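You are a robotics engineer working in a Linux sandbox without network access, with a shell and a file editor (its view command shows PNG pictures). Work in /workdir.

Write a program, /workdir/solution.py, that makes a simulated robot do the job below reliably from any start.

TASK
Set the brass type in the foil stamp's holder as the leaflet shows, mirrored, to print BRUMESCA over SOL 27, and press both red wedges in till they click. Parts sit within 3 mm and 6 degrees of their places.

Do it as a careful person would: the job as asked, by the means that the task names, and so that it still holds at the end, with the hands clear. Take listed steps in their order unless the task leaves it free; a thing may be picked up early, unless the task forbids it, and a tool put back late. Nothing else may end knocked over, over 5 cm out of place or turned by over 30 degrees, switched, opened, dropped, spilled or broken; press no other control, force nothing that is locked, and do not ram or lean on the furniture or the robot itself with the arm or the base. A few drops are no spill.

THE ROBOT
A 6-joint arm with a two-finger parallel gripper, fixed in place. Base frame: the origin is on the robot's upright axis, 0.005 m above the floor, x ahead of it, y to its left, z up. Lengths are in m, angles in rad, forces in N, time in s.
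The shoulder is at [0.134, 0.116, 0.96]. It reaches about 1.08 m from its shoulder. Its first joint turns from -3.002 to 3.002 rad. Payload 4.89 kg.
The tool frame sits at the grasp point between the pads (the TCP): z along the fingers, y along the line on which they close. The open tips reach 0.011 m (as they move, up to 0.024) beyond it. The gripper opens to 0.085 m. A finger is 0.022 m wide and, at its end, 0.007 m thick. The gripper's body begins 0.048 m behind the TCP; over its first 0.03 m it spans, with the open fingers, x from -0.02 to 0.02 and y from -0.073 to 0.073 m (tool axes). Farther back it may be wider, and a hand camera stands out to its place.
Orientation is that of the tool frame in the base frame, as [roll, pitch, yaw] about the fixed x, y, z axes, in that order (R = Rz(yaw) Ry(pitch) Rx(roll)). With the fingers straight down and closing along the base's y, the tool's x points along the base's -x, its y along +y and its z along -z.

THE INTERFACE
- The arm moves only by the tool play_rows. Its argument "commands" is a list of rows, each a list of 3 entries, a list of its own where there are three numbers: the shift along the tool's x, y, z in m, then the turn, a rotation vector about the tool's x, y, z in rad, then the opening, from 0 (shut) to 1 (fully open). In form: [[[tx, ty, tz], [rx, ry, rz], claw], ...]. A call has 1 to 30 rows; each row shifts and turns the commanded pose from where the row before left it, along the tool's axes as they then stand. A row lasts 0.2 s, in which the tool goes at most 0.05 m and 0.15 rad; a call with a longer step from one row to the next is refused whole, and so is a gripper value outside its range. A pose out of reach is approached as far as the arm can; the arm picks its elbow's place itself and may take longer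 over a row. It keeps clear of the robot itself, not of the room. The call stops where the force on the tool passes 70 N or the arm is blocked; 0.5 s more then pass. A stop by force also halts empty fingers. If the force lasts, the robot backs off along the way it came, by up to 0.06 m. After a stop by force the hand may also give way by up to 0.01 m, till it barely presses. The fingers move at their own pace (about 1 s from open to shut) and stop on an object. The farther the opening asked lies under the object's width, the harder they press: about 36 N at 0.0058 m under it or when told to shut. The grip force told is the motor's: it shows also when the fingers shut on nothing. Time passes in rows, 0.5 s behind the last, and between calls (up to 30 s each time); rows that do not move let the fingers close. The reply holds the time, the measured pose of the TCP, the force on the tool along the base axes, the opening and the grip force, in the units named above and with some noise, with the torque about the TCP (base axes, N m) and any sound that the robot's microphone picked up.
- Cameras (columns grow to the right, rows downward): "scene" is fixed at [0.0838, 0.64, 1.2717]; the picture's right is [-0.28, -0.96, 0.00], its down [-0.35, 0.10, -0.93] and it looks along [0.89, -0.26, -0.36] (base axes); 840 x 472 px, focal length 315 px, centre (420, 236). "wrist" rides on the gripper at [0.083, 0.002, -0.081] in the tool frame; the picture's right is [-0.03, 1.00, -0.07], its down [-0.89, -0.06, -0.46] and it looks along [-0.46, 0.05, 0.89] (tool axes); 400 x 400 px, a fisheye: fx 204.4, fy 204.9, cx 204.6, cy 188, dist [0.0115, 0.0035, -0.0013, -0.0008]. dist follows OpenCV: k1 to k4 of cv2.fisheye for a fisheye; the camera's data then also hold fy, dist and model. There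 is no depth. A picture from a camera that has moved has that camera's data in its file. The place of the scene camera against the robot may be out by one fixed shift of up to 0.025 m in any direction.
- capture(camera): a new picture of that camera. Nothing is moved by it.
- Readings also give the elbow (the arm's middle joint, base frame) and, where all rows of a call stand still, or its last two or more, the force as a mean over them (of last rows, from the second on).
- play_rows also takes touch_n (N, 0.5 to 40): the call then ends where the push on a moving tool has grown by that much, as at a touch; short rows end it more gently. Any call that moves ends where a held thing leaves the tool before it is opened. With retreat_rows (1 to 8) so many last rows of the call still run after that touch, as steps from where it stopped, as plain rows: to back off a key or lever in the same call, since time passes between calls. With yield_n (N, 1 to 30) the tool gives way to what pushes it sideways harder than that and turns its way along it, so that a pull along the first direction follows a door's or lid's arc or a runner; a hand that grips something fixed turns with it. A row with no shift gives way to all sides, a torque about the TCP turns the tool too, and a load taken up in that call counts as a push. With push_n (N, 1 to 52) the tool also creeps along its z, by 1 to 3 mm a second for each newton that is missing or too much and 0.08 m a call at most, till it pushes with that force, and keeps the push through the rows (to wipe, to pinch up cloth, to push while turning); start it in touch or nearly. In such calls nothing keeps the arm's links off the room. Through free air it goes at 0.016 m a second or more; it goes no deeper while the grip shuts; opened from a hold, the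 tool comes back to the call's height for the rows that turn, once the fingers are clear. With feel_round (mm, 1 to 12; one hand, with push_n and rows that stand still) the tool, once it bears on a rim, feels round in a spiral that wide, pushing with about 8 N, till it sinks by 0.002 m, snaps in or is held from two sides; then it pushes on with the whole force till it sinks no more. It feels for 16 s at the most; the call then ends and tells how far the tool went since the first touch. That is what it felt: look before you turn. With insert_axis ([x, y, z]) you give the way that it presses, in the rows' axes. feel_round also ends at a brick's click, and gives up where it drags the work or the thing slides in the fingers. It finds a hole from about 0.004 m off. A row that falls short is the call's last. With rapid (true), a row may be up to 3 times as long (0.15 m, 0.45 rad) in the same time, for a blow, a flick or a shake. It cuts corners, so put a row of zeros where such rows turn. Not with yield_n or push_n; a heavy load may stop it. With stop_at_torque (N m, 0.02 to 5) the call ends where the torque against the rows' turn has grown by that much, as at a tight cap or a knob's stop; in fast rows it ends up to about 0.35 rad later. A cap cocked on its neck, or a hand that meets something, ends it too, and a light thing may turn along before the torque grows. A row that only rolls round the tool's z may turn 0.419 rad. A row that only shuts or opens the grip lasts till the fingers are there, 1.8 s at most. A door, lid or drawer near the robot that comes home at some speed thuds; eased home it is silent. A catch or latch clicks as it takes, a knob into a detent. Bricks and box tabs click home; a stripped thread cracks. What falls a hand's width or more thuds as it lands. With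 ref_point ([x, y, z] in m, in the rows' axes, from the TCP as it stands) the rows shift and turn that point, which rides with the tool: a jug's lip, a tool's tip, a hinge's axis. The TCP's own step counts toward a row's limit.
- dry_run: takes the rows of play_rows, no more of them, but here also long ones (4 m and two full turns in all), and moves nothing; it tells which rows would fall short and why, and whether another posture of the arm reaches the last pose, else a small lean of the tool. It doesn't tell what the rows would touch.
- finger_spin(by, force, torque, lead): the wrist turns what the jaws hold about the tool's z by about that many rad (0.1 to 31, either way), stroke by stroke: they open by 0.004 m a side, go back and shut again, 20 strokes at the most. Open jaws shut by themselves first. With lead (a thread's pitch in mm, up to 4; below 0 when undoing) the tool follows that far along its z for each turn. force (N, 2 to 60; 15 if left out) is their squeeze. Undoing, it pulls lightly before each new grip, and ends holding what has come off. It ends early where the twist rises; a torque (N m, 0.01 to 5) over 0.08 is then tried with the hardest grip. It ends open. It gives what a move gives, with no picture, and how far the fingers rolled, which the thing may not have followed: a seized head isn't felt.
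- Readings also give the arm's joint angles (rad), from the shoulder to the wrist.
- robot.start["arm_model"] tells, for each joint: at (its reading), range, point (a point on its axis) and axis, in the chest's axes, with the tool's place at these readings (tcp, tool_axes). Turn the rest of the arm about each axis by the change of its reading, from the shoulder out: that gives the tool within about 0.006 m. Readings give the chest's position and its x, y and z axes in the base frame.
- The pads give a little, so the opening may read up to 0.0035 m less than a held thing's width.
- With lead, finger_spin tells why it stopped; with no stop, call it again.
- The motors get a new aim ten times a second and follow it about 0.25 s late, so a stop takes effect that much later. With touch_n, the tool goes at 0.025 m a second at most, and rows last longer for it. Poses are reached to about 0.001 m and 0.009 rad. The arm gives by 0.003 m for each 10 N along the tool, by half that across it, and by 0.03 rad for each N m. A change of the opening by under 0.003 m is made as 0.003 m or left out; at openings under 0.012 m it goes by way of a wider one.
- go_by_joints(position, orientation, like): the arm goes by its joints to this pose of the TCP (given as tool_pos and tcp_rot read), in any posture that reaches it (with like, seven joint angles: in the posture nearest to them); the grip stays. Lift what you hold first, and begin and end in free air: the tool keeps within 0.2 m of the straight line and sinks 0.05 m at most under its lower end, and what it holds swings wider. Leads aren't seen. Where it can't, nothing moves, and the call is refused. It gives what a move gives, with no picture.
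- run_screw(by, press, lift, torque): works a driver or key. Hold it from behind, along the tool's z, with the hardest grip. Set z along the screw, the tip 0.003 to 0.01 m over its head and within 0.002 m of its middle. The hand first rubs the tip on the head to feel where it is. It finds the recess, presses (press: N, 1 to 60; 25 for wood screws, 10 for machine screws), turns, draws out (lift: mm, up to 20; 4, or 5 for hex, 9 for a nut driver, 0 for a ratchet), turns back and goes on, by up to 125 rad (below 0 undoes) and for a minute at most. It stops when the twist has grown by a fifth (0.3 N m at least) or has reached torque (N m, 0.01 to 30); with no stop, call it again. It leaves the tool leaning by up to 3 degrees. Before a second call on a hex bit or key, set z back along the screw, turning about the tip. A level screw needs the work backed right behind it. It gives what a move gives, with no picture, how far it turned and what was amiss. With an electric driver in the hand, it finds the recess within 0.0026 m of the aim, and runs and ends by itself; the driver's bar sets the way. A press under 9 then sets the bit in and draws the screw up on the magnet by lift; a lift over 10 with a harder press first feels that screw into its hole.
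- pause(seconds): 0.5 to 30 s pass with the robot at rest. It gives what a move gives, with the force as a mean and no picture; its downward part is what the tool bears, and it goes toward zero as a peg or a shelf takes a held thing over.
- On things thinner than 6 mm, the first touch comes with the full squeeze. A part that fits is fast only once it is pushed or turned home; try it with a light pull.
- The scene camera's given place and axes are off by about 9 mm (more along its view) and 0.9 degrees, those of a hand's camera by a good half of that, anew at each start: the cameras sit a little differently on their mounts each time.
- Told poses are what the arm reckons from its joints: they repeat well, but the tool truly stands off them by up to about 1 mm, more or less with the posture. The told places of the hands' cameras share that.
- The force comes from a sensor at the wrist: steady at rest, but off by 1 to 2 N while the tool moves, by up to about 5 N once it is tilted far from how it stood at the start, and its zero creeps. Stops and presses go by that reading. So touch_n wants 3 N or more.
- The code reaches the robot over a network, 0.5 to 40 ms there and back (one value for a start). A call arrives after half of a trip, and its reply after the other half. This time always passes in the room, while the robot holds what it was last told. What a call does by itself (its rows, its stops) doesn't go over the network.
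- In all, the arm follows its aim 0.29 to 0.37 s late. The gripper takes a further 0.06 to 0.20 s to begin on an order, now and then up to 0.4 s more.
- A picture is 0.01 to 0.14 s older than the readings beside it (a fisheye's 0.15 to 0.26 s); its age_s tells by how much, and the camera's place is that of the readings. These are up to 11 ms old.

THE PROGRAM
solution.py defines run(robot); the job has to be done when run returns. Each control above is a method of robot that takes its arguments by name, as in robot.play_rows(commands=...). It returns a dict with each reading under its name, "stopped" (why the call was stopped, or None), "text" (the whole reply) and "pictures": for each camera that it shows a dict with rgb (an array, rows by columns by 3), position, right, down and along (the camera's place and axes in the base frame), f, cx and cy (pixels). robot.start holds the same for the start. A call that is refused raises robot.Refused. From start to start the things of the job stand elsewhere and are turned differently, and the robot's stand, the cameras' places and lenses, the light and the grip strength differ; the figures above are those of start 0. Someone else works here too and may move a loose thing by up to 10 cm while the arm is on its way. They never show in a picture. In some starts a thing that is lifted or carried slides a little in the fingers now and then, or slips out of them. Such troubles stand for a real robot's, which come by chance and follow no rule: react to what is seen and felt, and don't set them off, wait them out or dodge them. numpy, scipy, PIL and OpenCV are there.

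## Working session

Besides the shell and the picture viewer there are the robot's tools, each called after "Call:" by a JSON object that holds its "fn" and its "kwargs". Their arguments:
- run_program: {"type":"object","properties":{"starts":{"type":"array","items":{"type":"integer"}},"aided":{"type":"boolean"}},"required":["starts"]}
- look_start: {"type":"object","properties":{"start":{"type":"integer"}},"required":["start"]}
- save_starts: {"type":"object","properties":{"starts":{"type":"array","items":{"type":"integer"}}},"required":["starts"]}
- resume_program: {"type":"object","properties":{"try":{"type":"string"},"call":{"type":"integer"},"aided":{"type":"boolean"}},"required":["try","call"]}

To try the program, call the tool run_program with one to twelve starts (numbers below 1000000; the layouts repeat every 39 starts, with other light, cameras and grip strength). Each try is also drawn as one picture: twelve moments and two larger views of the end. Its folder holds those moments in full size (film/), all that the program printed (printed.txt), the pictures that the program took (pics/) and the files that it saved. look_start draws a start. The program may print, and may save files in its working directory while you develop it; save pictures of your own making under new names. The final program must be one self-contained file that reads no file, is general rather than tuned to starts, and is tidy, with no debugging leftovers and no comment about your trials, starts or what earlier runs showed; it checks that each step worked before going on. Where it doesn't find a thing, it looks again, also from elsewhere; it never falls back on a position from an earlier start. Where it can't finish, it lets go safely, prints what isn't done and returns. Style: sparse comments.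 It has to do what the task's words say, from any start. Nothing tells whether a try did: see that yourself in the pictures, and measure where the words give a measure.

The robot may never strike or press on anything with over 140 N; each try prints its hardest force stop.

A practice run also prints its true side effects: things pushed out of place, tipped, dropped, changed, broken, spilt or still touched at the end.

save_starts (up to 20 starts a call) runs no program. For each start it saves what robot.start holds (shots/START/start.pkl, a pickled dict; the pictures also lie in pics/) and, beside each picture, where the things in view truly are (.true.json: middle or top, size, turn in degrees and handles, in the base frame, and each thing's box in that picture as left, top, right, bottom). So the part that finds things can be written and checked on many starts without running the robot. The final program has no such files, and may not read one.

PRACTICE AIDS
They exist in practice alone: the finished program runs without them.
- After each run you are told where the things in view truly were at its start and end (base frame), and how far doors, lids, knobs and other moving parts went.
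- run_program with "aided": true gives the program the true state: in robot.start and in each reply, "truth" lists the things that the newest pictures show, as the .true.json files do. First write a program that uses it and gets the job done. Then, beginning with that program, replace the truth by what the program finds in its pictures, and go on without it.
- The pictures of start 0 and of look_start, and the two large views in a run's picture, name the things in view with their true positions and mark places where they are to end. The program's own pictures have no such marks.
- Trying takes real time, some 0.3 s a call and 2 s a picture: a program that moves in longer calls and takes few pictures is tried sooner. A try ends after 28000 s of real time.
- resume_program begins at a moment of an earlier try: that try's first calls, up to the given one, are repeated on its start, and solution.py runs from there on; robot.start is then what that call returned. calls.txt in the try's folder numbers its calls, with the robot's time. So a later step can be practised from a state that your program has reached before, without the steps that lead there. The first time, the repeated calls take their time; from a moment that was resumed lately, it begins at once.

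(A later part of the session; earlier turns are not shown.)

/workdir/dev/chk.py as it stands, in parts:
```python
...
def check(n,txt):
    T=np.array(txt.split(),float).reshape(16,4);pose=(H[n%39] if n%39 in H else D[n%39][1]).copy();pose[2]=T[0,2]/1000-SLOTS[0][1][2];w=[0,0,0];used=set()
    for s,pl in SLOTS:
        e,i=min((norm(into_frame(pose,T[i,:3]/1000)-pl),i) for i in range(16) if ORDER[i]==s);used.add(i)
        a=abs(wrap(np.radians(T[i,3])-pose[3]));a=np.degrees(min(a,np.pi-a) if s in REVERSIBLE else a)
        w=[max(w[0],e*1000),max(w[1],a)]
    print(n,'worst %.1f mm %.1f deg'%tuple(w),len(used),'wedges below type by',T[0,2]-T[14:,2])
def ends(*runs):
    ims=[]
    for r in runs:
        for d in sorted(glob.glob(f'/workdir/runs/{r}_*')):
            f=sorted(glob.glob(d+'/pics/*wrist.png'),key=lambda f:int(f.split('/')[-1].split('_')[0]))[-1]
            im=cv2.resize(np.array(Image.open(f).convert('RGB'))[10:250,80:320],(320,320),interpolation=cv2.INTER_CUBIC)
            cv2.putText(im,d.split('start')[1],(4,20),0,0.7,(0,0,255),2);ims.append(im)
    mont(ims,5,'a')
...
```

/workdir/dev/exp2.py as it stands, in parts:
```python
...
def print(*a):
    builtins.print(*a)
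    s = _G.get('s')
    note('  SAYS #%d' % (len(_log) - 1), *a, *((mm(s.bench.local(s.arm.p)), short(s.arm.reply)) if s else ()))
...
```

```bash
cd /workdir && ls runs | head -12; ls runs/001_start0/pics | head -60 | tr '\n' ' '; ls runs/002_start0/pics | head -60 | tr '\n' ' '; echo; sed -n 500,560p solution.py
```

```text
002_start11
004_start1
005_start11
006_start9
007_start5
007_start8
007_start9
008_start0
008_start10
008_start2
008_start3
008_start6

    return [(x + rx * np.cos(a), y + ry * np.sin(a)) for a in np.radians(np.linspace(start, end, 25))]


# Strokes in mm as they print; the faces carry them mirrored. P and 4 are the spare sorts.
STROKES = {
    "A": [[(-4.5, -6.7), (0, 6.7), (4.5, -6.7)], [(-3.2, -3), (3.2, -3)]],
    "B": [[(-4.5, -6.7), (-4.5, 6.7)] + arc(0.4, 3.3, 3.3, 3.4, 90, -90) + [(-4.5, -0.1)]
          + arc(0.9, -3.4, 3.5, 3.3, 90, -90) + [(-4.5, -6.7)]],
    "C": [arc(0.3, 0, 4.8, 6.7, 41, 319)],
    "E": [[(4.4, 6.7), (-4.5, 6.7), (-4.5, -6.7), (4.4, -6.7)], [(-4.5, 0), (2.6, 0)]],
    "L": [[(-4.5, 6.7), (-4.5, -6.7), (4.5, -6.7)]],
    "M": [[(-4.9, -6.7), (-4.9, 6.7), (0, -2.1), (4.9, 6.7), (4.9, -6.7)]],
    "O": [arc(0, 0, 4.6, 6.7, 0, 360)],
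    "P": [[(-4.5, -6.7), (-4.5, 6.7)] + arc(0.7, 3.1, 3.7, 3.6, 90, -90) + [(-4.5, -0.5)]],
    "R": [[(-4.5, -6.7), (-4.5, 6.7)] + arc(0.8, 3.35, 3.5, 3.35, 90, -90) + [(-4.5, 0)], [(0.4, 0), (4.5, -6.7)]],
    "S": [arc(0, 3.35, 4.3, 3.35, 20, 270) + arc(0, -3.35, 4.3, 3.35, 90, -160)],
    "U": [[(-4.5, 6.7)] + arc(0, -2.3, 4.5, 4.4, 180, 360) + [(4.5, 6.7)]],
    "2": [arc(0, 2.8, 4.3, 3.9, 165, -40) + [(-4.5, -6.7), (4.5, -6.7)]],
    "4": [[(2.8, -6.7), (2.8, 6.7), (-4.5, -3.2), (5.0, -3.2)]],
    "7": [[(-4.5, 6.7), (4.5, 6.7), (-1.4, -6.7)]],
}
FACE_PITCH, FACE_SIZE = 0.0006, 43
RELIEF, STROKE_WIDTH = 1.7, 2.35


def unit(values):
    values = values - values.mean()
    return values / (norm(values) + 1e-6)


def face_area(yaw):
    q = grid(np.zeros(3), turn(2, -yaw), FACE_SIZE, FACE_SIZE, FACE_PITCH)
    return (abs(q[..., 0]) < 0.008) & (abs(q[..., 1]) < 0.01)


def face_pattern(sort, yaw, slope, softness):
    """A face with its raised letter, seen from the grid's x side at a slope and blurred by softness mm."""
    n, scale = 4 * FACE_SIZE, 0.004 / FACE_PITCH
    image = np.full((n, n), 150, np.uint8)

    def drawn(points, height=0.0):
        xy = (np.array(points) * [-1, 1]) @ turn(2, yaw)[:2, :2].T - [height * slope, 0]
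        return np.int32(np.round((xy * scale + (n - 1) / 2) * 16))

    cv2.fillPoly(image, [drawn([(-7.3, -9.2), (7.3, -9.2), (7.3, 9.2), (-7.3, 9.2)])], 0, shift=4)
    for height, shade in ((0, 190), (RELIEF, 255)):
        cv2.polylines(image, [drawn(s, height) for s in STROKES[sort]], False, shade, round(STROKE_WIDTH * scale), shift=4)
    image = cv2.resize(image.astype(np.float32), (FACE_SIZE, FACE_SIZE), interpolation=cv2.INTER_AREA)
    sigma = softness * scale / 4
    return cv2.GaussianBlur(image, (0, 0), sigma * np.hypot(1, slope), sigmaY=sigma)


@lru_cache(maxsize=None)
def face_bank(slope, softness):
    yaws = np.radians(np.arange(0, 360, 10))
    areas = np.array([face_area(yaw).ravel() for yaw in yaws])
    patterns = np.zeros((len(STROKES),) + areas.shape, np.float32)
    for (i, sort), (j, yaw) in product(enumerate(STROKES), enumerate(yaws)):
        patterns[i, j, areas[j]] = unit(face_pattern(sort, yaw, slope, softness).ravel()[areas[j]])
    return yaws, areas.astype(np.float32), patterns
ls: cannot access 'runs/001_start0/pics': No such file or directory
ls: cannot access 'runs/002_start0/pics': No such file or directory
```

```bash
cd /workdir && ls runs/002_start11 runs/002_start11/pics | tr '\n' ' ' | cut -c1-1500; echo; ls runs/054_start139 runs/054_start139/film | tr '\n' ' '; ls runs/054_start139/pics | wc -l; python3 - <<'P'
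import glob,cv2,numpy as np
fs=sorted(glob.glob('runs/002_start11/pics/*wrist.png'))
print(len(fs))
ims=[cv2.resize(cv2.imread(f),(240,240),interpolation=cv2.INTER_AREA) for f in fs[:30]]
for i,im in enumerate(ims): cv2.putText(im,fs[i].split('/')[-1][:3],(2,14),0,0.5,(0,255,255),1)
while len(ims)%6: ims.append(np.zeros((240,240,3),np.uint8))
cv2.imwrite('view/a.png',np.vstack([np.hstack(ims[i:i+6]) for i in range(0,len(ims),6)]))
P
```

```text
runs/002_start11: pics  runs/002_start11/pics: 000_scene.json 000_scene.png 000_wrist.json 000_wrist.png 

runs/054_start139: calls.txt film film.png pics printed.txt solution.py  runs/054_start139/film: 00_0s.png 01_43s.png 02_80s.png 03_122s.png 04_175s.png 05_247s.png 06_347s.png 07_485s.png 08_674s.png 09_794s.png 10_929s.png 11_1061s.png 334
1
```

View /workdir/view/a.png

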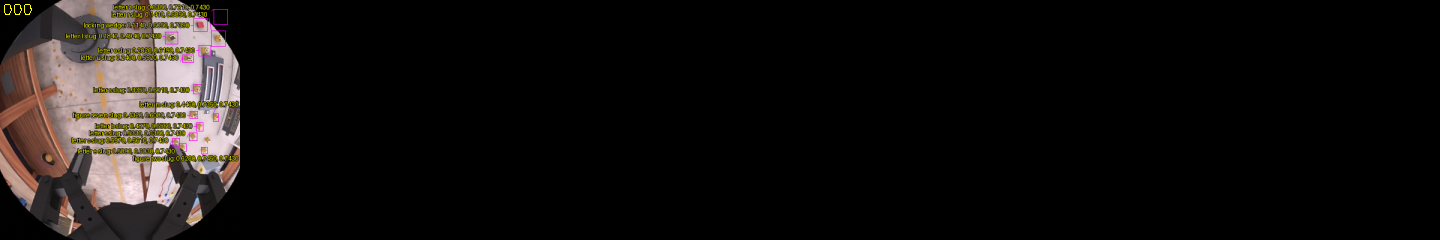

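```bash
cd /workdir && for d in runs/00[3-9]*; do echo -n "$d:$(ls $d/pics | grep -c png) "; done; echo; python3 - <<'P'
import glob,cv2,numpy as np
fs=sorted(glob.glob('runs/004_start1/pics/*wrist.png'))+sorted(glob.glob('runs/005_start11/pics/*wrist.png'))
print(len(fs))
fs=fs[:48]
ims=[cv2.resize(cv2.imread(f),(160,160),interpolation=cv2.INTER_AREA) for f in fs]
for i,im in enumerate(ims): cv2.putText(im,fs[i][5:8]+'/'+fs[i].split('/')[-1][:3],(2,14),0,0.45,(0,255,255),1)
while len(ims)%8: ims.append(np.zeros((160,160,3),np.uint8))
cv2.imwrite('view/a.png',np.vstack([np.hstack(ims[i:i+8]) for i in range(0,len(ims),8)]))
P
```

```text
runs/004_start1:24 runs/005_start11:27 runs/006_start9:6 runs/007_start5:31 runs/007_start8:6 runs/007_start9:33 runs/008_start0:0 runs/008_start10:0 runs/008_start2:0 runs/008_start3:0 runs/008_start6:0 runs/008_start8:0 runs/009_start0:61 
49ls: cannot access 'runs/008_start0/pics': No such file or directory
ls: cannot access 'runs/008_start10/pics': No such file or directory
ls: cannot access 'runs/008_start2/pics': No such file or directory
ls: cannot access 'runs/008_start3/pics': No such file or directory
ls: cannot access 'runs/008_start6/pics': No such file or directory
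ls: cannot access 'runs/008_start8/pics': No such file or directory
```

View /workdir/view/a.png

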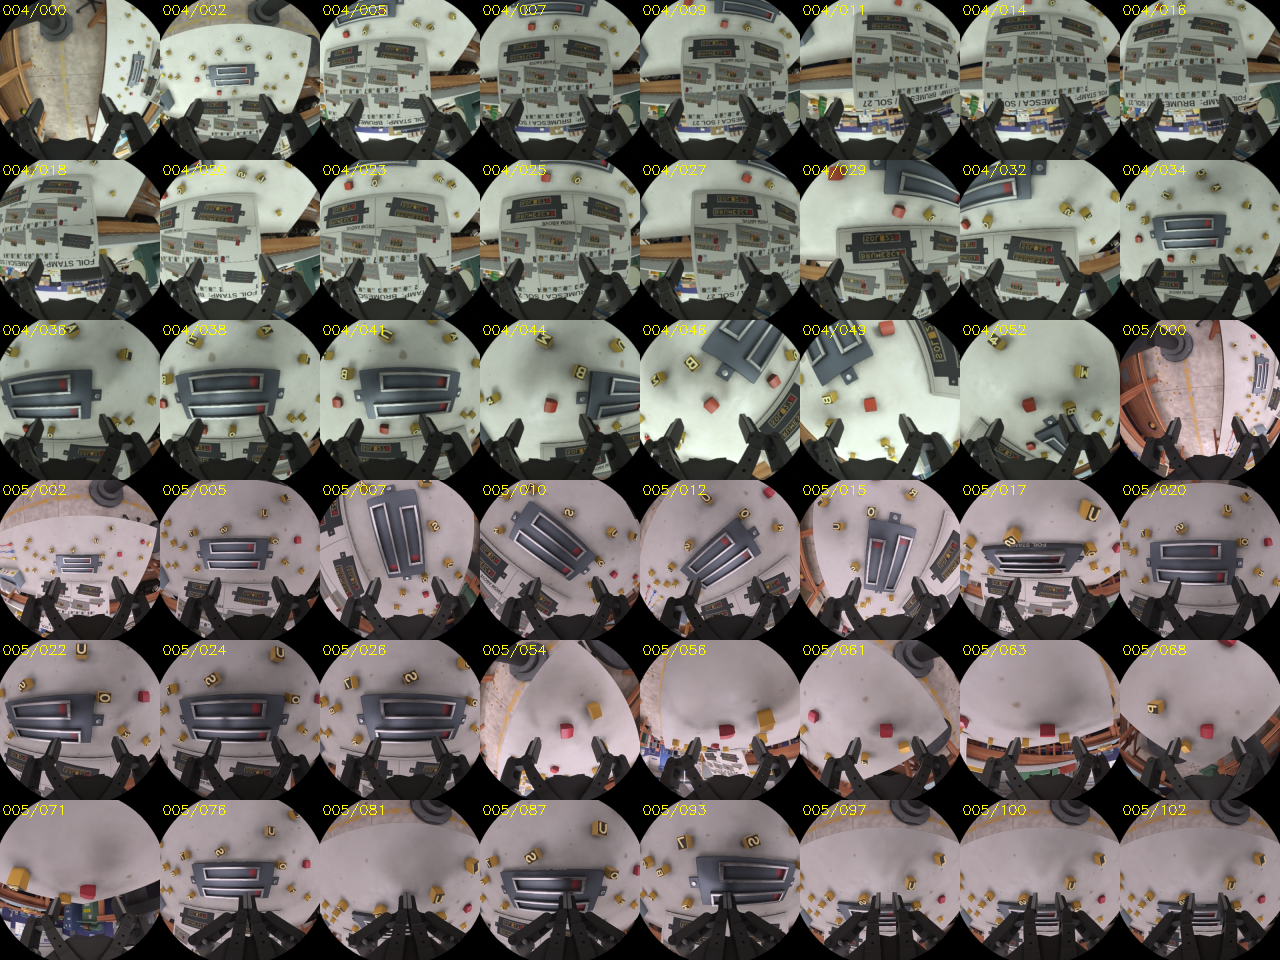

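```bash
cd /workdir && python3 - <<'P'
import glob,cv2,numpy as np
def g(r,n): return cv2.imread(f'runs/{r}/pics/{n:03d}_wrist.png')
a=[cv2.resize(cv2.rotate(g('004_start1',n)[30:300,40:360],cv2.ROTATE_180),None,fx=2.2,fy=2.2,interpolation=cv2.INTER_CUBIC) for n in (14,23)]
b=[cv2.resize(g('005_start11',n)[y:y+150,40:360],None,fx=2.2,fy=2.2,interpolation=cv2.INTER_CUBIC) for n,y in ((17,40),(93,20))]
cv2.imwrite('view/a.png',np.vstack([np.hstack(a),np.hstack(b)]))
P
```

```text
(no output)
```

View /workdir/view/a.png

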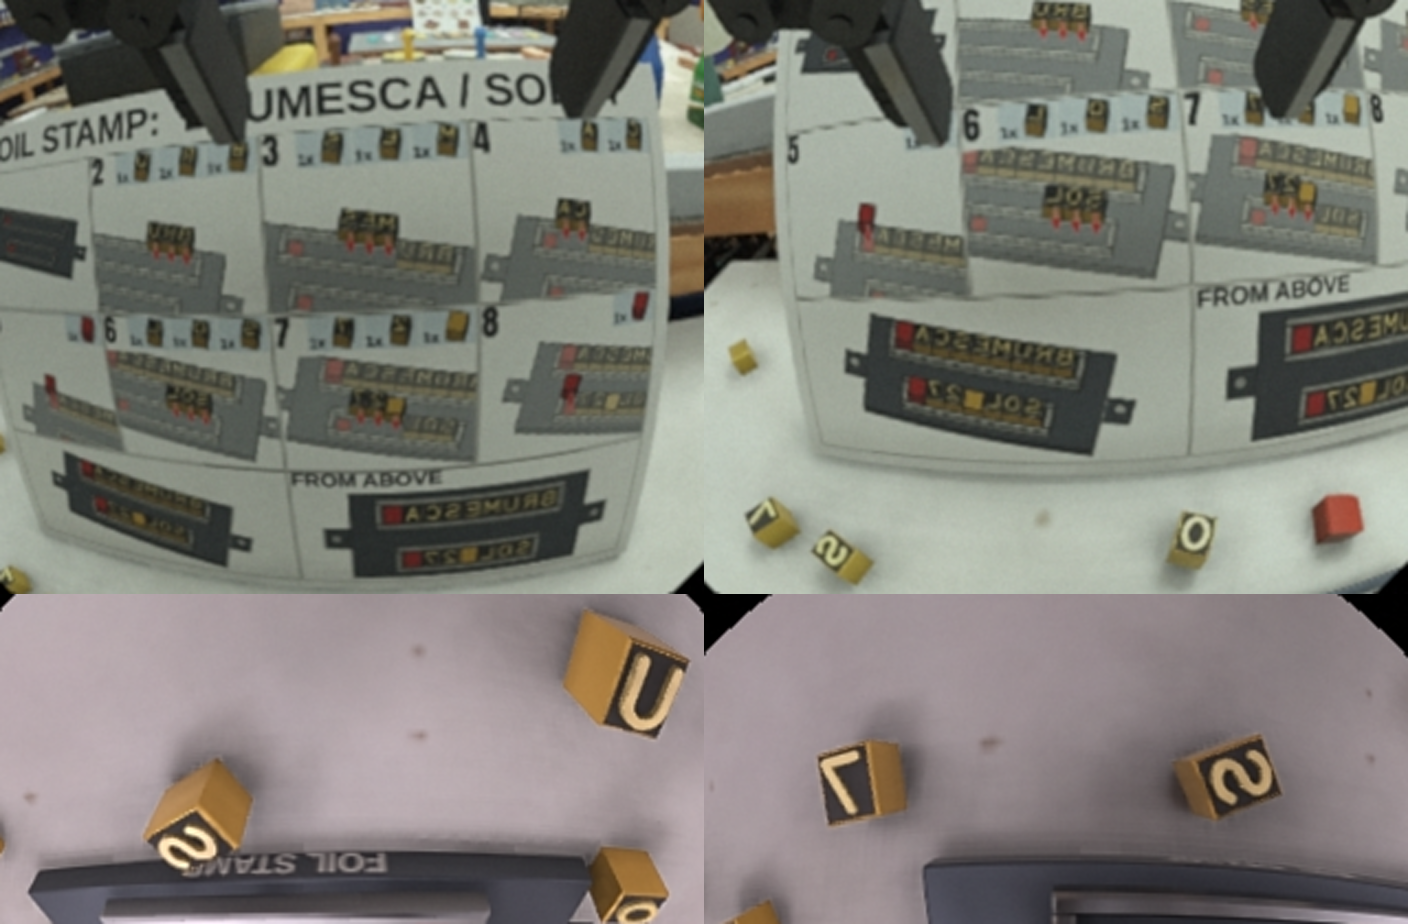

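Call:
{"fn": "run_program", "kwargs": {"starts": [140,141,142,143,144]}}

```text
start 140: the program ran to its end; ended at 845 s after 442 calls; force stops 0; side effects: none; picture: runs/055_start140/film.png
truly, at the start (base frame, m): letter b slug middle [0.861, 0.293, 0.762], turned 112.0 degrees; letter r slug middle [0.665, 0.203, 0.762], turned -165.0 degrees; letter u slug middle [0.811, 0.347, 0.762], turned -33.0 degrees; letter m slug middle [0.497, 0.554, 0.762], turned -116.0 degrees; letter e slug middle [0.915, 0.19, 0.762], turned 83.0 degrees; letter s slug middle [0.61, 0.387, 0.762], turned 102.0 degrees; letter c slug middle [0.962, 0.215, 0.762], turned 16.0 degrees; letter a slug middle [0.73, 0.203, 0.762], turned 24.0 degrees; letter s slug middle [0.899, 0.074, 0.762], turned -66.0 degrees; letter o slug middle [0.556, 0.386, 0.762], turned 77.0 degrees; letter l slug middle [0.985, 0.078, 0.762], turned 0.0 degrees; blank slug middle [0.864, 0.115, 0.759], turned 158.0 degrees; figure two slug middle [0.689, 0.429, 0.762], turned 91.0 degrees; figure seven slug middle [0.603, 0.261, 0.762], turned 146.0 degrees; locking wedge middle [1.046, 0.136, 0.758], turned 114.0 degrees; locking wedge middle [0.601, 0.524, 0.758], turned 83.0 degrees
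truly, at the end (base frame, m): letter b slug middle [0.823, 0.262, 0.774], turned -41.0 degrees; letter r slug middle [0.811, 0.273, 0.774], turned -41.0 degrees; letter u slug middle [0.799, 0.284, 0.774], turned -40.0 degrees; letter m slug middle [0.787, 0.294, 0.774], turned -41.0 degrees; letter e slug middle [0.774, 0.305, 0.774], turned -40.0 degrees; letter s slug middle [0.776, 0.232, 0.774], turned 140.0 degrees; letter c slug middle [0.749, 0.326, 0.774], turned -41.0 degrees; letter a slug middle [0.737, 0.337, 0.774], turned -41.0 degrees; letter s slug middle [0.761, 0.315, 0.774], turned 140.0 degrees; letter o slug middle [0.763, 0.242, 0.774], turned 140.0 degrees; letter l slug middle [0.751, 0.253, 0.774], turned -40.0 degrees; blank slug middle [0.739, 0.263, 0.771], turned -40.0 degrees; figure two slug middle [0.726, 0.274, 0.774], turned -40.0 degrees; figure seven slug middle [0.714, 0.285, 0.774], turned -40.0 degrees; locking wedge middle [0.701, 0.295, 0.772], turned -40.0 degrees; locking wedge middle [0.724, 0.347, 0.772], turned -41.0 degrees
Both lines are set and locked.

start 141: the program ran to its end; ended at 741 s after 391 calls; force stops 0; side effects: none; picture: runs/055_start141/film.png
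truly, at the start (base frame, m): letter b slug middle [0.344, 0.519, 0.752], turned -175.0 degrees; letter r slug middle [0.582, 0.197, 0.752], turned -13.0 degrees; letter u slug middle [0.469, 0.406, 0.752], turned -170.0 degrees; letter m slug middle [0.638, 0.11, 0.752], turned 127.0 degrees; letter e slug middle [0.713, 0.185, 0.752], turned 162.0 degrees; letter s slug middle [0.313, 0.47, 0.752], turned -177.0 degrees; letter c slug middle [0.722, 0.299, 0.752], turned -176.0 degrees; letter a slug middle [0.689, 0.153, 0.752], turned 34.0 degrees; letter s slug middle [0.529, 0.241, 0.752], turned -32.0 degrees; letter o slug middle [0.359, 0.423, 0.752], turned 85.0 degrees; letter l slug middle [0.742, 0.127, 0.752], turned 60.0 degrees; blank slug middle [0.415, 0.486, 0.749], turned 84.0 degrees; figure two slug middle [0.43, 0.427, 0.752], turned 131.0 degrees; figure seven slug middle [0.889, 0.142, 0.752], turned 173.0 degrees; locking wedge middle [0.498, 0.207, 0.748], turned 79.0 degrees; locking wedge middle [0.821, 0.107, 0.748], turned 95.0 degrees
truly, at the end (base frame, m): letter b slug middle [0.671, 0.291, 0.764], turned -38.0 degrees; letter r slug middle [0.659, 0.301, 0.764], turned -38.0 degrees; letter u slug middle [0.647, 0.312, 0.764], turned -38.0 degrees; letter m slug middle [0.634, 0.321, 0.764], turned -38.0 degrees; letter e slug middle [0.621, 0.332, 0.764], turned -39.0 degrees; letter s slug middle [0.625, 0.259, 0.764], turned -38.0 degrees; letter c slug middle [0.596, 0.352, 0.764], turned -38.0 degrees; letter a slug middle [0.582, 0.362, 0.764], turned -39.0 degrees; letter s slug middle [0.608, 0.341, 0.764], turned 141.0 degrees; letter o slug middle [0.613, 0.269, 0.764], turned 141.0 degrees; letter l slug middle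 [0.6, 0.279, 0.764], turned -39.0 degrees; blank slug middle [0.588, 0.289, 0.761], turned 141.0 degrees; figure two slug middle [0.574, 0.299, 0.764], turned -39.0 degrees; figure seven slug middle [0.562, 0.31, 0.764], turned -39.0 degrees; locking wedge middle [0.569, 0.372, 0.763], turned -38.0 degrees; locking wedge middle [0.549, 0.32, 0.763], turned -39.0 degrees
S: the fingers did not close on it squarely
Both lines are set and locked.

start 142: the program ran to its end; ended at 708 s after 382 calls; force stops 0; side effects: none; picture: runs/055_start142/film.png
truly, at the start (base frame, m): letter b slug middle [0.573, 0.504, 0.751], turned 65.0 degrees; letter r slug middle [0.858, 0.379, 0.751], turned 7.0 degrees; letter u slug middle [0.547, 0.271, 0.751], turned 51.0 degrees; letter m slug middle [0.455, 0.371, 0.751], turned 85.0 degrees; letter e slug middle [0.43, 0.424, 0.751], turned 15.0 degrees; letter s slug middle [0.742, 0.264, 0.751], turned 96.0 degrees; letter c slug middle [0.381, 0.644, 0.751], turned -48.0 degrees; letter a slug middle [0.624, 0.516, 0.751], turned -128.0 degrees; letter s slug middle [0.5, 0.457, 0.751], turned 46.0 degrees; letter o slug middle [0.589, 0.328, 0.751], turned 37.0 degrees; letter l slug middle [0.562, 0.774, 0.751], turned -151.0 degrees; blank slug middle [0.674, 0.51, 0.748], turned 74.0 degrees; figure two slug middle [0.815, 0.405, 0.751], turned 100.0 degrees; figure seven slug middle [0.823, 0.26, 0.751], turned -91.0 degrees; locking wedge middle [0.805, 0.185, 0.747], turned 165.0 degrees; locking wedge middle [0.473, 0.531, 0.747], turned 137.0 degrees
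truly, at the end (base frame, m): letter b slug middle [0.746, 0.382, 0.763], turned -40.0 degrees; letter r slug middle [0.733, 0.392, 0.763], turned -40.0 degrees; letter u slug middle [0.721, 0.402, 0.763], turned -40.0 degrees; letter m slug middle [0.709, 0.413, 0.763], turned -40.0 degrees; letter e slug middle [0.696, 0.424, 0.763], turned -41.0 degrees; letter s slug middle [0.684, 0.434, 0.763], turned 140.0 degrees; letter c slug middle [0.672, 0.445, 0.763], turned -41.0 degrees; letter a slug middle [0.659, 0.456, 0.763], turned -40.0 degrees; letter s slug middle [0.698, 0.351, 0.763], turned 140.0 degrees; letter o slug middle [0.686, 0.361, 0.763], turned 140.0 degrees; letter l slug middle [0.674, 0.372, 0.763], turned -40.0 degrees; blank slug middle [0.662, 0.382, 0.76], turned 140.0 degrees; figure two slug middle [0.649, 0.394, 0.763], turned -41.0 degrees; figure seven slug middle [0.636, 0.404, 0.763], turned -41.0 degrees; locking wedge middle [0.624, 0.414, 0.762], turned -40.0 degrees; locking wedge middle [0.647, 0.466, 0.762], turned -40.0 degrees
Both lines are set and locked.

start 143: the program ran to its end; ended at 755 s after 383 calls; force stops 0; side effects: none; picture: runs/055_start143/film.png
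truly, at the start (base frame, m): letter b slug middle [0.71, 0.742, 0.743], turned 77.0 degrees; letter r slug middle [0.176, 0.566, 0.743], turned 170.0 degrees; letter u slug middle [0.669, 0.446, 0.743], turned -45.0 degrees; letter m slug middle [0.213, 0.626, 0.743], turned -93.0 degrees; letter e slug middle [0.414, 0.447, 0.743], turned 75.0 degrees; letter s slug middle [0.545, 0.439, 0.743], turned 174.0 degrees; letter c slug middle [0.55, 0.478, 0.743], turned 0.0 degrees; letter a slug middle [0.094, 0.467, 0.743], turned -27.0 degrees; letter o slug middle [0.119, 0.694, 0.743], turned 86.0 degrees; letter l slug middle [0.324, 0.453, 0.743], turned -104.0 degrees; blank slug middle [0.487, 0.383, 0.74], turned 70.0 degrees; figure two slug middle [0.183, 0.505, 0.743], turned -113.0 degrees; figure seven slug middle [0.625, 0.471, 0.743], turned -176.0 degrees; locking wedge middle [0.211, 0.546, 0.739], turned -166.0 degrees; locking wedge middle [0.593, 0.53, 0.739], turned 159.0 degrees; red plug middle [0.806, 0.399, 0.738], turned -6.0 degrees
truly, at the end (base frame, m): letter b slug middle [0.483, 0.583, 0.755], turned -6.0 degrees; letter r slug middle [0.467, 0.585, 0.755], turned -6.0 degrees; letter u slug middle [0.451, 0.586, 0.755], turned -6.0 degrees; letter m slug middle [0.435, 0.588, 0.755], turned -6.0 degrees; letter e slug middle [0.419, 0.589, 0.755], turned -6.0 degrees; letter s slug middle [0.462, 0.532, 0.755], turned -6.0 degrees; letter c slug middle [0.386, 0.592, 0.755], turned -6.0 degrees; letter a slug middle [0.37, 0.595, 0.755], turned -6.0 degrees; letter s slug middle [0.403, 0.592, 0.755], turned -5.0 degrees; letter o slug middle [0.446, 0.533, 0.755], turned 174.0 degrees; letter l slug middle [0.43, 0.534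, 0.755], turned -6.0 degrees; blank slug middle [0.414, 0.535, 0.752], turned 174.0 degrees; figure two slug middle [0.397, 0.538, 0.755], turned -6.0 degrees; figure seven slug middle [0.381, 0.539, 0.755], turned -6.0 degrees; locking wedge middle [0.365, 0.541, 0.753], turned -6.0 degrees; locking wedge middle [0.354, 0.596, 0.753], turned -6.0 degrees
Both lines are set and locked.

start 144: the program ran to its end; ended at 920 s after 488 calls; force stops 0; side effects: none; picture: runs/055_start144/film.png
truly, at the start (base frame, m): letter b slug middle [0.732, -0.307, 0.743], turned -18.0 degrees; letter r slug middle [0.822, -0.381, 0.743], turned 95.0 degrees; letter u slug middle [0.88, 0.252, 0.743], turned -165.0 degrees; letter m slug middle [0.656, 0.055, 0.743], turned 90.0 degrees; letter e slug middle [0.571, 0.188, 0.743], turned 40.0 degrees; letter s slug middle [0.713, -0.223, 0.743], turned -27.0 degrees; letter c slug middle [0.962, -0.319, 0.743], turned 41.0 degrees; letter a slug middle [0.714, -0.023, 0.743], turned -88.0 degrees; letter s slug middle [0.896, -0.071, 0.743], turned -174.0 degrees; letter o slug middle [0.677, -0.195, 0.743], turned 168.0 degrees; letter l slug middle [0.805, -0.417, 0.743], turned -74.0 degrees; blank slug middle [0.603, 0.027, 0.74], turned 16.0 degrees; figure two slug middle [0.677, -0.148, 0.743], turned 122.0 degrees; figure seven slug middle [0.857, -0.284, 0.743], turned -162.0 degrees; locking wedge middle [0.643, -0.084, 0.739], turned -96.0 degrees; locking wedge middle [0.868, 0.116, 0.739], turned 171.0 degrees
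truly, at the end (base frame, m): letter b slug middle [0.859, -0.146, 0.755], turned -78.0 degrees; letter r slug middle [0.856, -0.13, 0.755], turned -78.0 degrees; letter u slug middle [0.853, -0.114, 0.755], turned -78.0 degrees; letter m slug middle [0.85, -0.098, 0.755], turned -78.0 degrees; letter e slug middle [0.847, -0.082, 0.755], turned -78.0 degrees; letter s slug middle [0.803, -0.141, 0.755], turned 102.0 degrees; letter c slug middle [0.84, -0.05, 0.755], turned -79.0 degrees; letter a slug middle [0.836, -0.034, 0.755], turned -79.0 degrees; letter s slug middle [0.843, -0.066, 0.755], turned -78.0 degrees; letter o slug middle [0.8, -0.125, 0.755], turned -78.0 degrees; letter l slug middle [0.797, -0.11, 0.755], turned -78.0 degrees; blank slug middle [0.794, -0.094, 0.752], turned 102.0 degrees; figure two slug middle [0.79, -0.077, 0.755], turned -79.0 degrees; figure seven slug middle [0.787, -0.062, 0.755], turned -79.0 degrees; locking wedge middle [0.833, -0.018, 0.753], turned -79.0 degrees; locking wedge middle [0.783, -0.045, 0.753], turned -79.0 degrees
wedge: the fingers did not close on it squarely
wedge: it has slipped out of the fingers
S: it did not lift
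Both lines are set and locked.
```

```bash
cd /workdir; cat dev/chk.py; for d in runs/054_* runs/055_*; do echo $d $(cmp $d/solution.py solution.py && echo same) $(tail -3 $d/printed.txt | tr '\n' '|'); done
```

```text
from lay import *
from PIL import Image
H=pickle.load(open('/workdir/dev/H.pkl','rb'))
ORDER=[*'BRUMESCASOL',BLANK,'2','7',WEDGE,WEDGE]
def check(n,txt):
    T=np.array(txt.split(),float).reshape(16,4);pose=(H[n%39] if n%39 in H else D[n%39][1]).copy();pose[2]=T[0,2]/1000-SLOTS[0][1][2];w=[0,0,0];used=set()
    for s,pl in SLOTS:
        e,i=min((norm(into_frame(pose,T[i,:3]/1000)-pl),i) for i in range(16) if ORDER[i]==s);used.add(i)
        a=abs(wrap(np.radians(T[i,3])-pose[3]));a=np.degrees(min(a,np.pi-a) if s in REVERSIBLE else a)
        w=[max(w[0],e*1000),max(w[1],a)]
    print(n,'worst %.1f mm %.1f deg'%tuple(w),len(used),'wedges below type by',T[0,2]-T[14:,2])
def ends(*runs):
    ims=[]
    for r in runs:
        for d in sorted(glob.glob(f'/workdir/runs/{r}_*')):
            f=sorted(glob.glob(d+'/pics/*wrist.png'),key=lambda f:int(f.split('/')[-1].split('_')[0]))[-1]
            im=cv2.resize(np.array(Image.open(f).convert('RGB'))[10:250,80:320],(320,320),interpolation=cv2.INTER_CUBIC)
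            cv2.putText(im,d.split('start')[1],(4,20),0,0.7,(0,0,255),2);ims.append(im)
    mont(ims,5,'a')
import json
def pics(run):
    F=sorted(glob.glob(f'/workdir/runs/{run}/pics/*wrist.png'),key=lambda f:int(f.split('/')[-1].split('_')[0]))
    return [(int(f.split('/')[-1].split('_')[0]),np.array(Image.open(f).convert('RGB')),json.load(open(f[:-3]+'json'))) for f in F]
def sheet(P,n=8,s=200):
    ims=[]
    for i,(k,im,j) in P:
        im=cv2.resize(im[20:300,60:340],(s,s),interpolation=cv2.INTER_AREA if s<280 else cv2.INTER_CUBIC);cv2.putText(im,str(i),(2,16),0,0.6,(0,0,255),2);ims.append(im)
    mont(ims,n,'a')
def views_of(run,logrun):
    V,pose=load(logrun);cam=V[0].camera;out=[]
    for k,im,j in pics(run):
        axes=np.column_stack([j['right'],j['down'],j['along']]);R=spin(rotvec(axes@cam.told[1].T));p=np.array(j['position'])-R@cam.told[0]
        out.append(View(cam,im,p,R,0.04))
    L=pickle.load(open(f'/workdir/runs/{logrun}/log.pkl','rb'))
    return out,Bench(Arm(FakeRobot(0)),pose,L[-1][3])
runs/054_start135 same Both lines are set and locked.|
runs/054_start136 same Both lines are set and locked.|
runs/054_start137 same R: it did not lift|wedge: it has slipped out of the fingers|Both lines are set and locked.|
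runs/054_start138 same Both lines are set and locked.|
runs/054_start139 same O: it has slipped out of the fingers|2: it did not lift|Both lines are set and locked.|
runs/055_start140 same Both lines are set and locked.|
runs/055_start141 same S: the fingers did not close on it squarely|Both lines are set and locked.|
runs/055_start142 same Both lines are set and locked.|
runs/055_start143 same Both lines are set and locked.|
runs/055_start144 same wedge: it has slipped out of the fingers|S: it did not lift|Both lines are set and locked.|
```

```bash
cd /workdir/dev && ../py - <<'P'
from chk import *
R={
135:"450 707 755 2 434 706 755 2 418 706 755 2 402 705 755 2 386 704 755 2 369 704 755 -178 353 703 755 2 336 702 755 2 436 652 755 -178 420 651 755 -178 404 651 755 2 388 651 752 -178 372 649 755 2 354 649 755 2 320 701 754 2 338 648 754 3",
136:"658 374 772 -35 646 383 772 -35 632 393 772 -35 619 402 772 -35 606 411 772 -35 614 339 772 145 580 430 772 -35 565 440 772 -35 593 420 772 145 601 348 772 -35 588 358 772 -35 574 367 769 145 562 376 772 -35 548 387 772 -35 534 396 771 -35 552 449 771 -35",
137:"870 -163 767 -76 866 -147 767 -76 863 -132 767 -76 859 -116 767 -76 855 -99 767 -76 814 -160 767 104 848 -68 767 -76 844 -53 767 -76 851 -84 767 -76 810 -144 767 104 807 -129 767 -76 803 -113 764 -77 798 -97 767 -77 795 -81 767 -76 791 -65 765 -76 840 -36 765 -77",
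138:"449 727 756 3 433 726 756 3 417 726 756 3 401 725 756 2 385 723 756 3 435 672 756 -177 351 722 756 3 335 722 756 3 368 723 756 -177 419 671 756 3 403 670 756 3 387 669 753 3 370 669 756 3 354 668 756 3 319 721 755 3 337 668 755 3",
139:"392 628 763 -2 376 629 763 -2 360 630 763 -2 344 631 763 -2 328 632 763 -3 374 575 763 -2 295 633 763 -2 279 634 763 -2 311 632 763 178 358 576 763 178 342 577 763 -2 326 577 760 -2 309 578 763 -2 293 579 763 -2 262 634 761 177 276 580 761 178",
140:"823 262 774 -41 811 273 774 -41 799 284 774 -40 787 294 774 -41 774 305 774 -40 776 232 774 140 749 326 774 -41 737 337 774 -41 761 315 774 140 763 242 774 140 751 253 774 -40 739 263 771 -40 726 274 774 -40 714 285 774 -40 701 295 772 -40 724 347 772 -41",
141:"671 291 764 -38 659 301 764 -38 647 312 764 -38 634 321 764 -38 621 332 764 -39 625 259 764 -38 596 352 764 -38 582 362 764 -39 608 341 764 141 613 269 764 141 600 279 764 -39 588 289 761 141 574 299 764 -39 562 310 764 -39 569 372 763 -38 549 320 763 -39",
142:"746 382 763 -40 733 392 763 -40 721 402 763 -40 709 413 763 -40 696 424 763 -41 684 434 763 140 672 445 763 -41 659 456 763 -40 698 351 763 140 686 361 763 140 674 372 763 -40 662 382 760 140 649 394 763 -41 636 404 763 -41 624 414 762 -40 647 466 762 -40",
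143:"483 583 755 -6 467 585 755 -6 451 586 755 -6 435 588 755 -6 419 589 755 -6 462 532 755 -6 386 592 755 -6 370 595 755 -6 403 592 755 -5 446 533 755 174 430 534 755 -6 414 535 752 174 397 538 755 -6 381 539 755 -6 365 541 753 -6 354 596 753 -6",
144:"859 -146 755 -78 856 -130 755 -78 853 -114 755 -78 850 -98 755 -78 847 -82 755 -78 803 -141 755 102 840 -50 755 -79 836 -34 755 -79 843 -66 755 -78 800 -125 755 -78 797 -110 755 -78 794 -94 752 102 790 -77 755 -79 787 -62 755 -79 833 -18 753 -79 783 -45 753 -79"}
for n,t in R.items(): check(n,t)
ends('054','055')
P
```

```text
135 worst 1.8 mm 1.3 deg 16 wedges below type by [1. 1.]
136 worst 1.6 mm 0.3 deg 16 wedges below type by [1. 1.]
137 worst 1.8 mm 0.7 deg 16 wedges below type by [2. 2.]
138 worst 1.5 mm 1.1 deg 16 wedges below type by [1. 1.]
139 worst 1.9 mm 0.6 deg 16 wedges below type by [2. 2.]
140 worst 1.2 mm 0.6 deg 16 wedges below type by [2. 2.]
141 worst 1.7 mm 1.0 deg 16 wedges below type by [1. 1.]
142 worst 1.7 mm 0.5 deg 16 wedges below type by [1. 1.]
143 worst 2.1 mm 0.5 deg 16 wedges below type by [2. 2.]
144 worst 1.7 mm 1.0 deg 16 wedges below type by [2. 2.]
```

View /workdir/view/a.png

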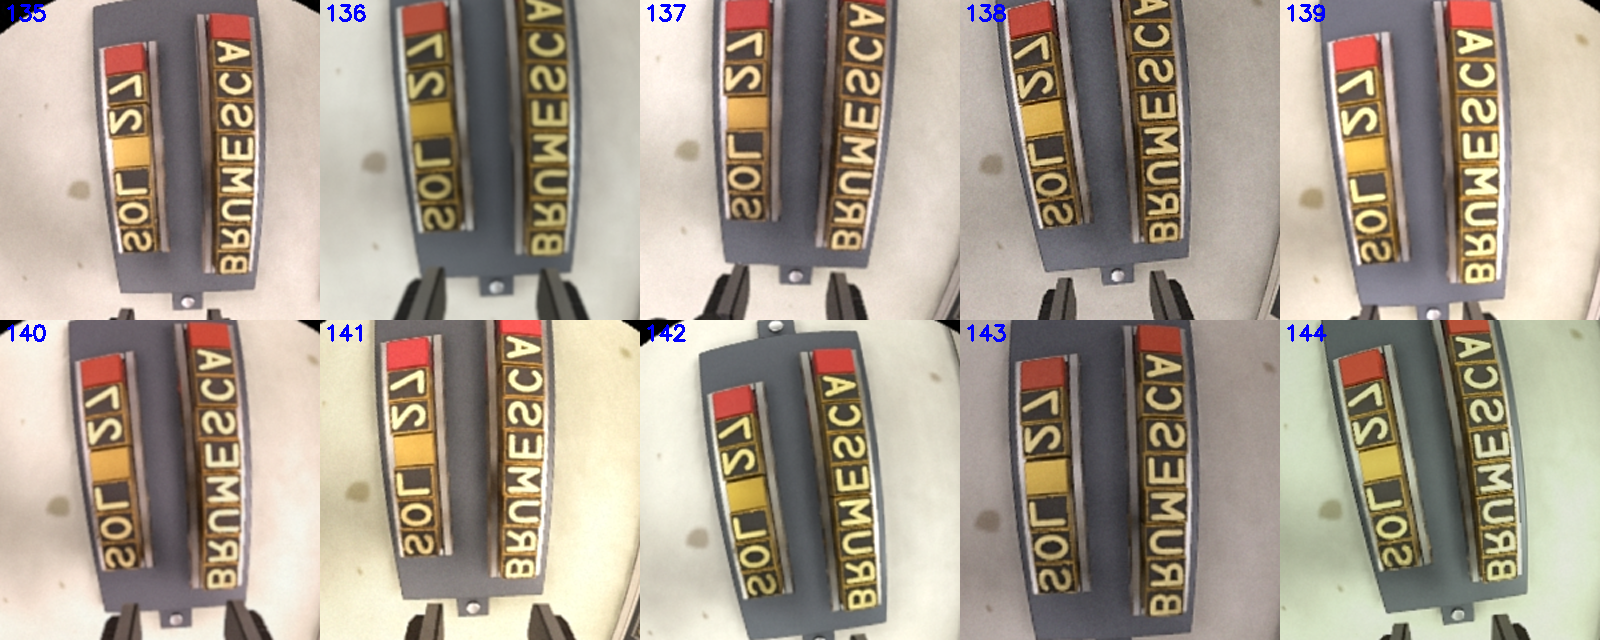

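Call:
{"fn": "run_program", "kwargs": {"starts": [133,145,146,147,148]}}

```text
start 133: the program ran to its end; ended at 872 s after 460 calls; force stops 0; side effects: none; picture: runs/056_start133/film.png
truly, at the start (base frame, m): letter b slug middle [0.781, 0.672, 0.744], turned -121.0 degrees; letter r slug middle [0.583, 0.424, 0.744], turned -49.0 degrees; letter u slug middle [0.442, 0.455, 0.744], turned 102.0 degrees; letter m slug middle [0.633, 0.377, 0.744], turned -60.0 degrees; letter e slug middle [0.497, 0.603, 0.744], turned 168.0 degrees; letter s slug middle [0.421, 0.413, 0.744], turned 109.0 degrees; letter c slug middle [0.52, 0.447, 0.744], turned 109.0 degrees; letter a slug middle [0.312, 0.501, 0.744], turned 53.0 degrees; letter s slug middle [0.74, 0.455, 0.744], turned -2.0 degrees; letter o slug middle [0.25, 0.56, 0.744], turned -117.0 degrees; letter l slug middle [0.546, 0.389, 0.744], turned -2.0 degrees; blank slug middle [0.558, 0.595, 0.741], turned 116.0 degrees; figure two slug middle [0.274, 0.406, 0.744], turned 43.0 degrees; figure seven slug middle [0.686, 0.584, 0.744], turned 98.0 degrees; locking wedge middle [0.197, 0.474, 0.74], turned 163.0 degrees; locking wedge middle [0.208, 0.615, 0.74], turned 76.0 degrees
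truly, at the end (base frame, m): letter b slug middle [0.493, 0.57, 0.756], turned -8.0 degrees; letter r slug middle [0.477, 0.572, 0.756], turned -8.0 degrees; letter u slug middle [0.461, 0.574, 0.756], turned -8.0 degrees; letter m slug middle [0.445, 0.576, 0.756], turned -8.0 degrees; letter e slug middle [0.428, 0.578, 0.756], turned -8.0 degrees; letter s slug middle [0.47, 0.519, 0.756], turned 172.0 degrees; letter c slug middle [0.396, 0.582, 0.756], turned -8.0 degrees; letter a slug middle [0.38, 0.585, 0.756], turned -8.0 degrees; letter s slug middle [0.412, 0.58, 0.756], turned 172.0 degrees; letter o slug middle [0.454, 0.521, 0.756], turned -8.0 degrees; letter l slug middle [0.438, 0.522, 0.756], turned -7.0 degrees; blank slug middle [0.422, 0.524, 0.753], turned 173.0 degrees; figure two slug middle [0.405, 0.527, 0.756], turned -8.0 degrees; figure seven slug middle [0.389, 0.529, 0.756], turned -8.0 degrees; locking wedge middle [0.364, 0.587, 0.755], turned -8.0 degrees; locking wedge middle [0.373, 0.531, 0.755], turned -8.0 degrees
Both lines are set and locked.

start 145: the program ran to its end; ended at 794 s after 434 calls; force stops 0; side effects: none; picture: runs/056_start145/film.png
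truly, at the start (base frame, m): letter b slug middle [0.429, 0.395, 0.744], turned 53.0 degrees; letter r slug middle [0.955, 0.123, 0.744], turned -136.0 degrees; letter u slug middle [0.375, 0.494, 0.744], turned 92.0 degrees; letter m slug middle [0.608, 0.241, 0.744], turned -116.0 degrees; letter e slug middle [0.636, 0.179, 0.744], turned 93.0 degrees; letter s slug middle [0.253, 0.462, 0.744], turned -25.0 degrees; letter c slug middle [0.594, 0.204, 0.744], turned -110.0 degrees; letter a slug middle [0.795, 0.042, 0.744], turned -72.0 degrees; letter s slug middle [0.542, 0.136, 0.744], turned 38.0 degrees; letter o slug middle [0.791, -0.013, 0.744], turned -106.0 degrees; letter l slug middle [0.895, 0.187, 0.744], turned -23.0 degrees; blank slug middle [0.53, 0.371, 0.741], turned -13.0 degrees; figure two slug middle [0.516, 0.601, 0.744], turned -13.0 degrees; figure seven slug middle [0.394, 0.335, 0.744], turned -45.0 degrees; locking wedge middle [0.49, 0.322, 0.74], turned -97.0 degrees; locking wedge middle [0.702, 0.015, 0.74], turned -111.0 degrees
truly, at the end (base frame, m): letter b slug middle [0.717, 0.268, 0.756], turned -41.0 degrees; letter r slug middle [0.704, 0.278, 0.756], turned -41.0 degrees; letter u slug middle [0.692, 0.289, 0.756], turned -41.0 degrees; letter m slug middle [0.68, 0.299, 0.756], turned -41.0 degrees; letter e slug middle [0.668, 0.31, 0.756], turned -41.0 degrees; letter s slug middle [0.669, 0.237, 0.756], turned 139.0 degrees; letter c slug middle [0.643, 0.331, 0.756], turned -42.0 degrees; letter a slug middle [0.631, 0.342, 0.756], turned -41.0 degrees; letter s slug middle [0.655, 0.321, 0.756], turned 139.0 degrees; letter o slug middle [0.656, 0.248, 0.756], turned -41.0 degrees; letter l slug middle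 [0.645, 0.259, 0.756], turned -41.0 degrees; blank slug middle [0.632, 0.269, 0.753], turned 139.0 degrees; figure two slug middle [0.62, 0.281, 0.756], turned -41.0 degrees; figure seven slug middle [0.607, 0.291, 0.756], turned -41.0 degrees; locking wedge middle [0.619, 0.353, 0.755], turned -41.0 degrees; locking wedge middle [0.595, 0.302, 0.755], turned -41.0 degrees
C: it did not lift
Both lines are set and locked.

start 146: the program ran to its end; ended at 707 s after 383 calls; force stops 0; side effects: none; picture: runs/056_start146/film.png
truly, at the start (base frame, m): letter b slug middle [0.571, 0.726, 0.748], turned 21.0 degrees; letter r slug middle [0.489, 0.628, 0.748], turned -57.0 degrees; letter u slug middle [0.133, 0.574, 0.748], turned -140.0 degrees; letter e slug middle [0.279, 0.642, 0.748], turned 56.0 degrees; letter s slug middle [0.148, 0.617, 0.748], turned -110.0 degrees; letter c slug middle [0.191, 0.741, 0.748], turned -127.0 degrees; letter a slug middle [0.554, 0.683, 0.748], turned 58.0 degrees; letter s slug middle [0.332, 0.611, 0.748], turned 26.0 degrees; letter o slug middle [0.565, 0.836, 0.748], turned 127.0 degrees; letter l slug middle [0.311, 0.526, 0.748], turned -69.0 degrees; blank slug middle [0.347, 0.544, 0.745], turned 147.0 degrees; figure two slug middle [0.215, 0.646, 0.748], turned -127.0 degrees; figure seven slug middle [-0.007, 0.575, 0.748], turned -126.0 degrees; locking wedge middle [0.402, 0.59, 0.744], turned -70.0 degrees; locking wedge middle [0.639, 0.802, 0.744], turned -26.0 degrees
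truly, at the end (base frame, m): letter b slug middle [0.405, 0.751, 0.76], turned 6.0 degrees; letter r slug middle [0.389, 0.749, 0.76], turned 6.0 degrees; letter u slug middle [0.373, 0.748, 0.76], turned 6.0 degrees; letter m slug middle [0.357, 0.746, 0.76], turned 6.0 degrees; letter e slug middle [0.341, 0.744, 0.76], turned 6.0 degrees; letter s slug middle [0.325, 0.743, 0.76], turned 6.0 degrees; letter c slug middle [0.309, 0.741, 0.76], turned 6.0 degrees; letter a slug middle [0.292, 0.739, 0.76], turned 6.0 degrees; letter s slug middle [0.394, 0.695, 0.76], turned -174.0 degrees; letter o slug middle [0.379, 0.694, 0.76], turned -174.0 degrees; letter l slug middle [0.363, 0.692, 0.76], turned 6.0 degrees; blank slug middle [0.347, 0.691, 0.757], turned 6.0 degrees; figure two slug middle [0.33, 0.689, 0.76], turned 6.0 degrees; figure seven slug middle [0.314, 0.688, 0.76], turned 6.0 degrees; locking wedge middle [0.276, 0.738, 0.759], turned 6.0 degrees; locking wedge middle [0.297, 0.686, 0.759], turned 6.0 degrees
Both lines are set and locked.

start 147: the program ran to its end; ended at 836 s after 427 calls; force stops 0; side effects: none; picture: runs/056_start147/film.png
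truly, at the start (base frame, m): letter b slug middle [0.596, 0.64, 0.745], turned -14.0 degrees; letter r slug middle [0.163, 0.68, 0.745], turned 36.0 degrees; letter u slug middle [0.342, 0.658, 0.745], turned 153.0 degrees; letter m slug middle [0.497, 0.844, 0.745], turned -34.0 degrees; letter e slug middle [0.635, 0.867, 0.745], turned -157.0 degrees; letter s slug middle [0.385, 0.568, 0.745], turned -116.0 degrees; letter c slug middle [0.143, 0.754, 0.745], turned -108.0 degrees; letter a slug middle [0.025, 0.524, 0.745], turned -169.0 degrees; letter s slug middle [0.458, 0.623, 0.745], turned 62.0 degrees; letter o slug middle [0.305, 0.6, 0.745], turned 85.0 degrees; letter l slug middle [0.423, 0.69, 0.745], turned -46.0 degrees; blank slug middle [0.131, 0.612, 0.742], turned 9.0 degrees; figure two slug middle [0.089, 0.559, 0.745], turned -96.0 degrees; figure seven slug middle [0.023, 0.8, 0.745], turned 114.0 degrees; locking wedge middle [0.177, 0.591, 0.741], turned 94.0 degrees; locking wedge middle [0.592, 0.725, 0.741], turned -75.0 degrees
truly, at the end (base frame, m): letter b slug middle [0.374, 0.78, 0.757], turned 10.0 degrees; letter r slug middle [0.358, 0.778, 0.757], turned 11.0 degrees; letter u slug middle [0.343, 0.775, 0.757], turned 11.0 degrees; letter m slug middle [0.326, 0.772, 0.757], turned 11.0 degrees; letter e slug middle [0.31, 0.769, 0.757], turned 11.0 degrees; letter s slug middle [0.368, 0.725, 0.757], turned 10.0 degrees; letter c slug middle [0.279, 0.763, 0.757], turned 11.0 degrees; letter a slug middle [0.263, 0.76, 0.757], turned 10.0 degrees; letter s slug middle [0.295, 0.766, 0.757], turned -170.0 degrees; letter o slug middle [0.352, 0.721, 0.757], turned -170.0 degrees; letter l slug middle [0.337,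 0.719, 0.757], turned 10.0 degrees; blank slug middle [0.321, 0.716, 0.754], turned -170.0 degrees; figure two slug middle [0.304, 0.713, 0.757], turned 11.0 degrees; figure seven slug middle [0.288, 0.71, 0.757], turned 10.0 degrees; locking wedge middle [0.246, 0.757, 0.756], turned 10.0 degrees; locking wedge middle [0.272, 0.707, 0.756], turned 10.0 degrees
M: it is no longer where it was seen
Both lines are set and locked.

start 148: the program ran to its end; ended at 739 s after 392 calls; force stops 0; side effects: none; picture: runs/056_start148/film.png
truly, at the start (base frame, m): letter b slug middle [0.223, 0.535, 0.762], turned 143.0 degrees; letter r slug middle [0.214, 0.49, 0.762], turned -35.0 degrees; letter u slug middle [0.268, 0.551, 0.762], turned 28.0 degrees; letter m slug middle [0.488, 0.558, 0.762], turned 32.0 degrees; letter e slug middle [0.369, 0.593, 0.762], turned -173.0 degrees; letter s slug middle [0.31, 0.492, 0.762], turned 172.0 degrees; letter c slug middle [0.689, 0.77, 0.762], turned -146.0 degrees; letter a slug middle [0.52, 0.598, 0.762], turned 76.0 degrees; letter s slug middle [0.418, 0.558, 0.762], turned -7.0 degrees; letter o slug middle [0.452, 0.514, 0.762], turned -139.0 degrees; letter l slug middle [0.573, 0.666, 0.762], turned 109.0 degrees; blank slug middle [0.223, 0.685, 0.759], turned 96.0 degrees; figure two slug middle [0.349, 0.545, 0.762], turned 129.0 degrees; figure seven slug middle [0.135, 0.672, 0.762], turned 17.0 degrees; locking wedge middle [0.545, 0.733, 0.758], turned 124.0 degrees; locking wedge middle [0.258, 0.734, 0.758], turned 59.0 degrees
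truly, at the end (base frame, m): letter b slug middle [0.464, 0.68, 0.774], turned -3.0 degrees; letter r slug middle [0.448, 0.681, 0.774], turned -3.0 degrees; letter u slug middle [0.432, 0.682, 0.774], turned -2.0 degrees; letter m slug middle [0.416, 0.682, 0.774], turned -2.0 degrees; letter e slug middle [0.4, 0.683, 0.774], turned -2.0 degrees; letter s slug middle [0.384, 0.683, 0.774], turned -3.0 degrees; letter c slug middle [0.366, 0.684, 0.774], turned -2.0 degrees; letter a slug middle [0.35, 0.685, 0.774], turned -3.0 degrees; letter s slug middle [0.445, 0.627, 0.774], turned 178.0 degrees; letter o slug middle [0.429, 0.627, 0.774], turned -2.0 degrees; letter l slug middle [0.413, 0.628, 0.774], turned -3.0 degrees; blank slug middle [0.397, 0.629, 0.771], turned 177.0 degrees; figure two slug middle [0.38, 0.63, 0.774], turned -2.0 degrees; figure seven slug middle [0.364, 0.631, 0.774], turned -2.0 degrees; locking wedge middle [0.348, 0.631, 0.772], turned -2.0 degrees; locking wedge middle [0.334, 0.686, 0.772], turned -3.0 degrees
Both lines are set and locked.
```

```bash
cd /workdir; df -h /workdir | tail -1
```

```text
/dev/vda        252G   14G   68G  17% /
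```

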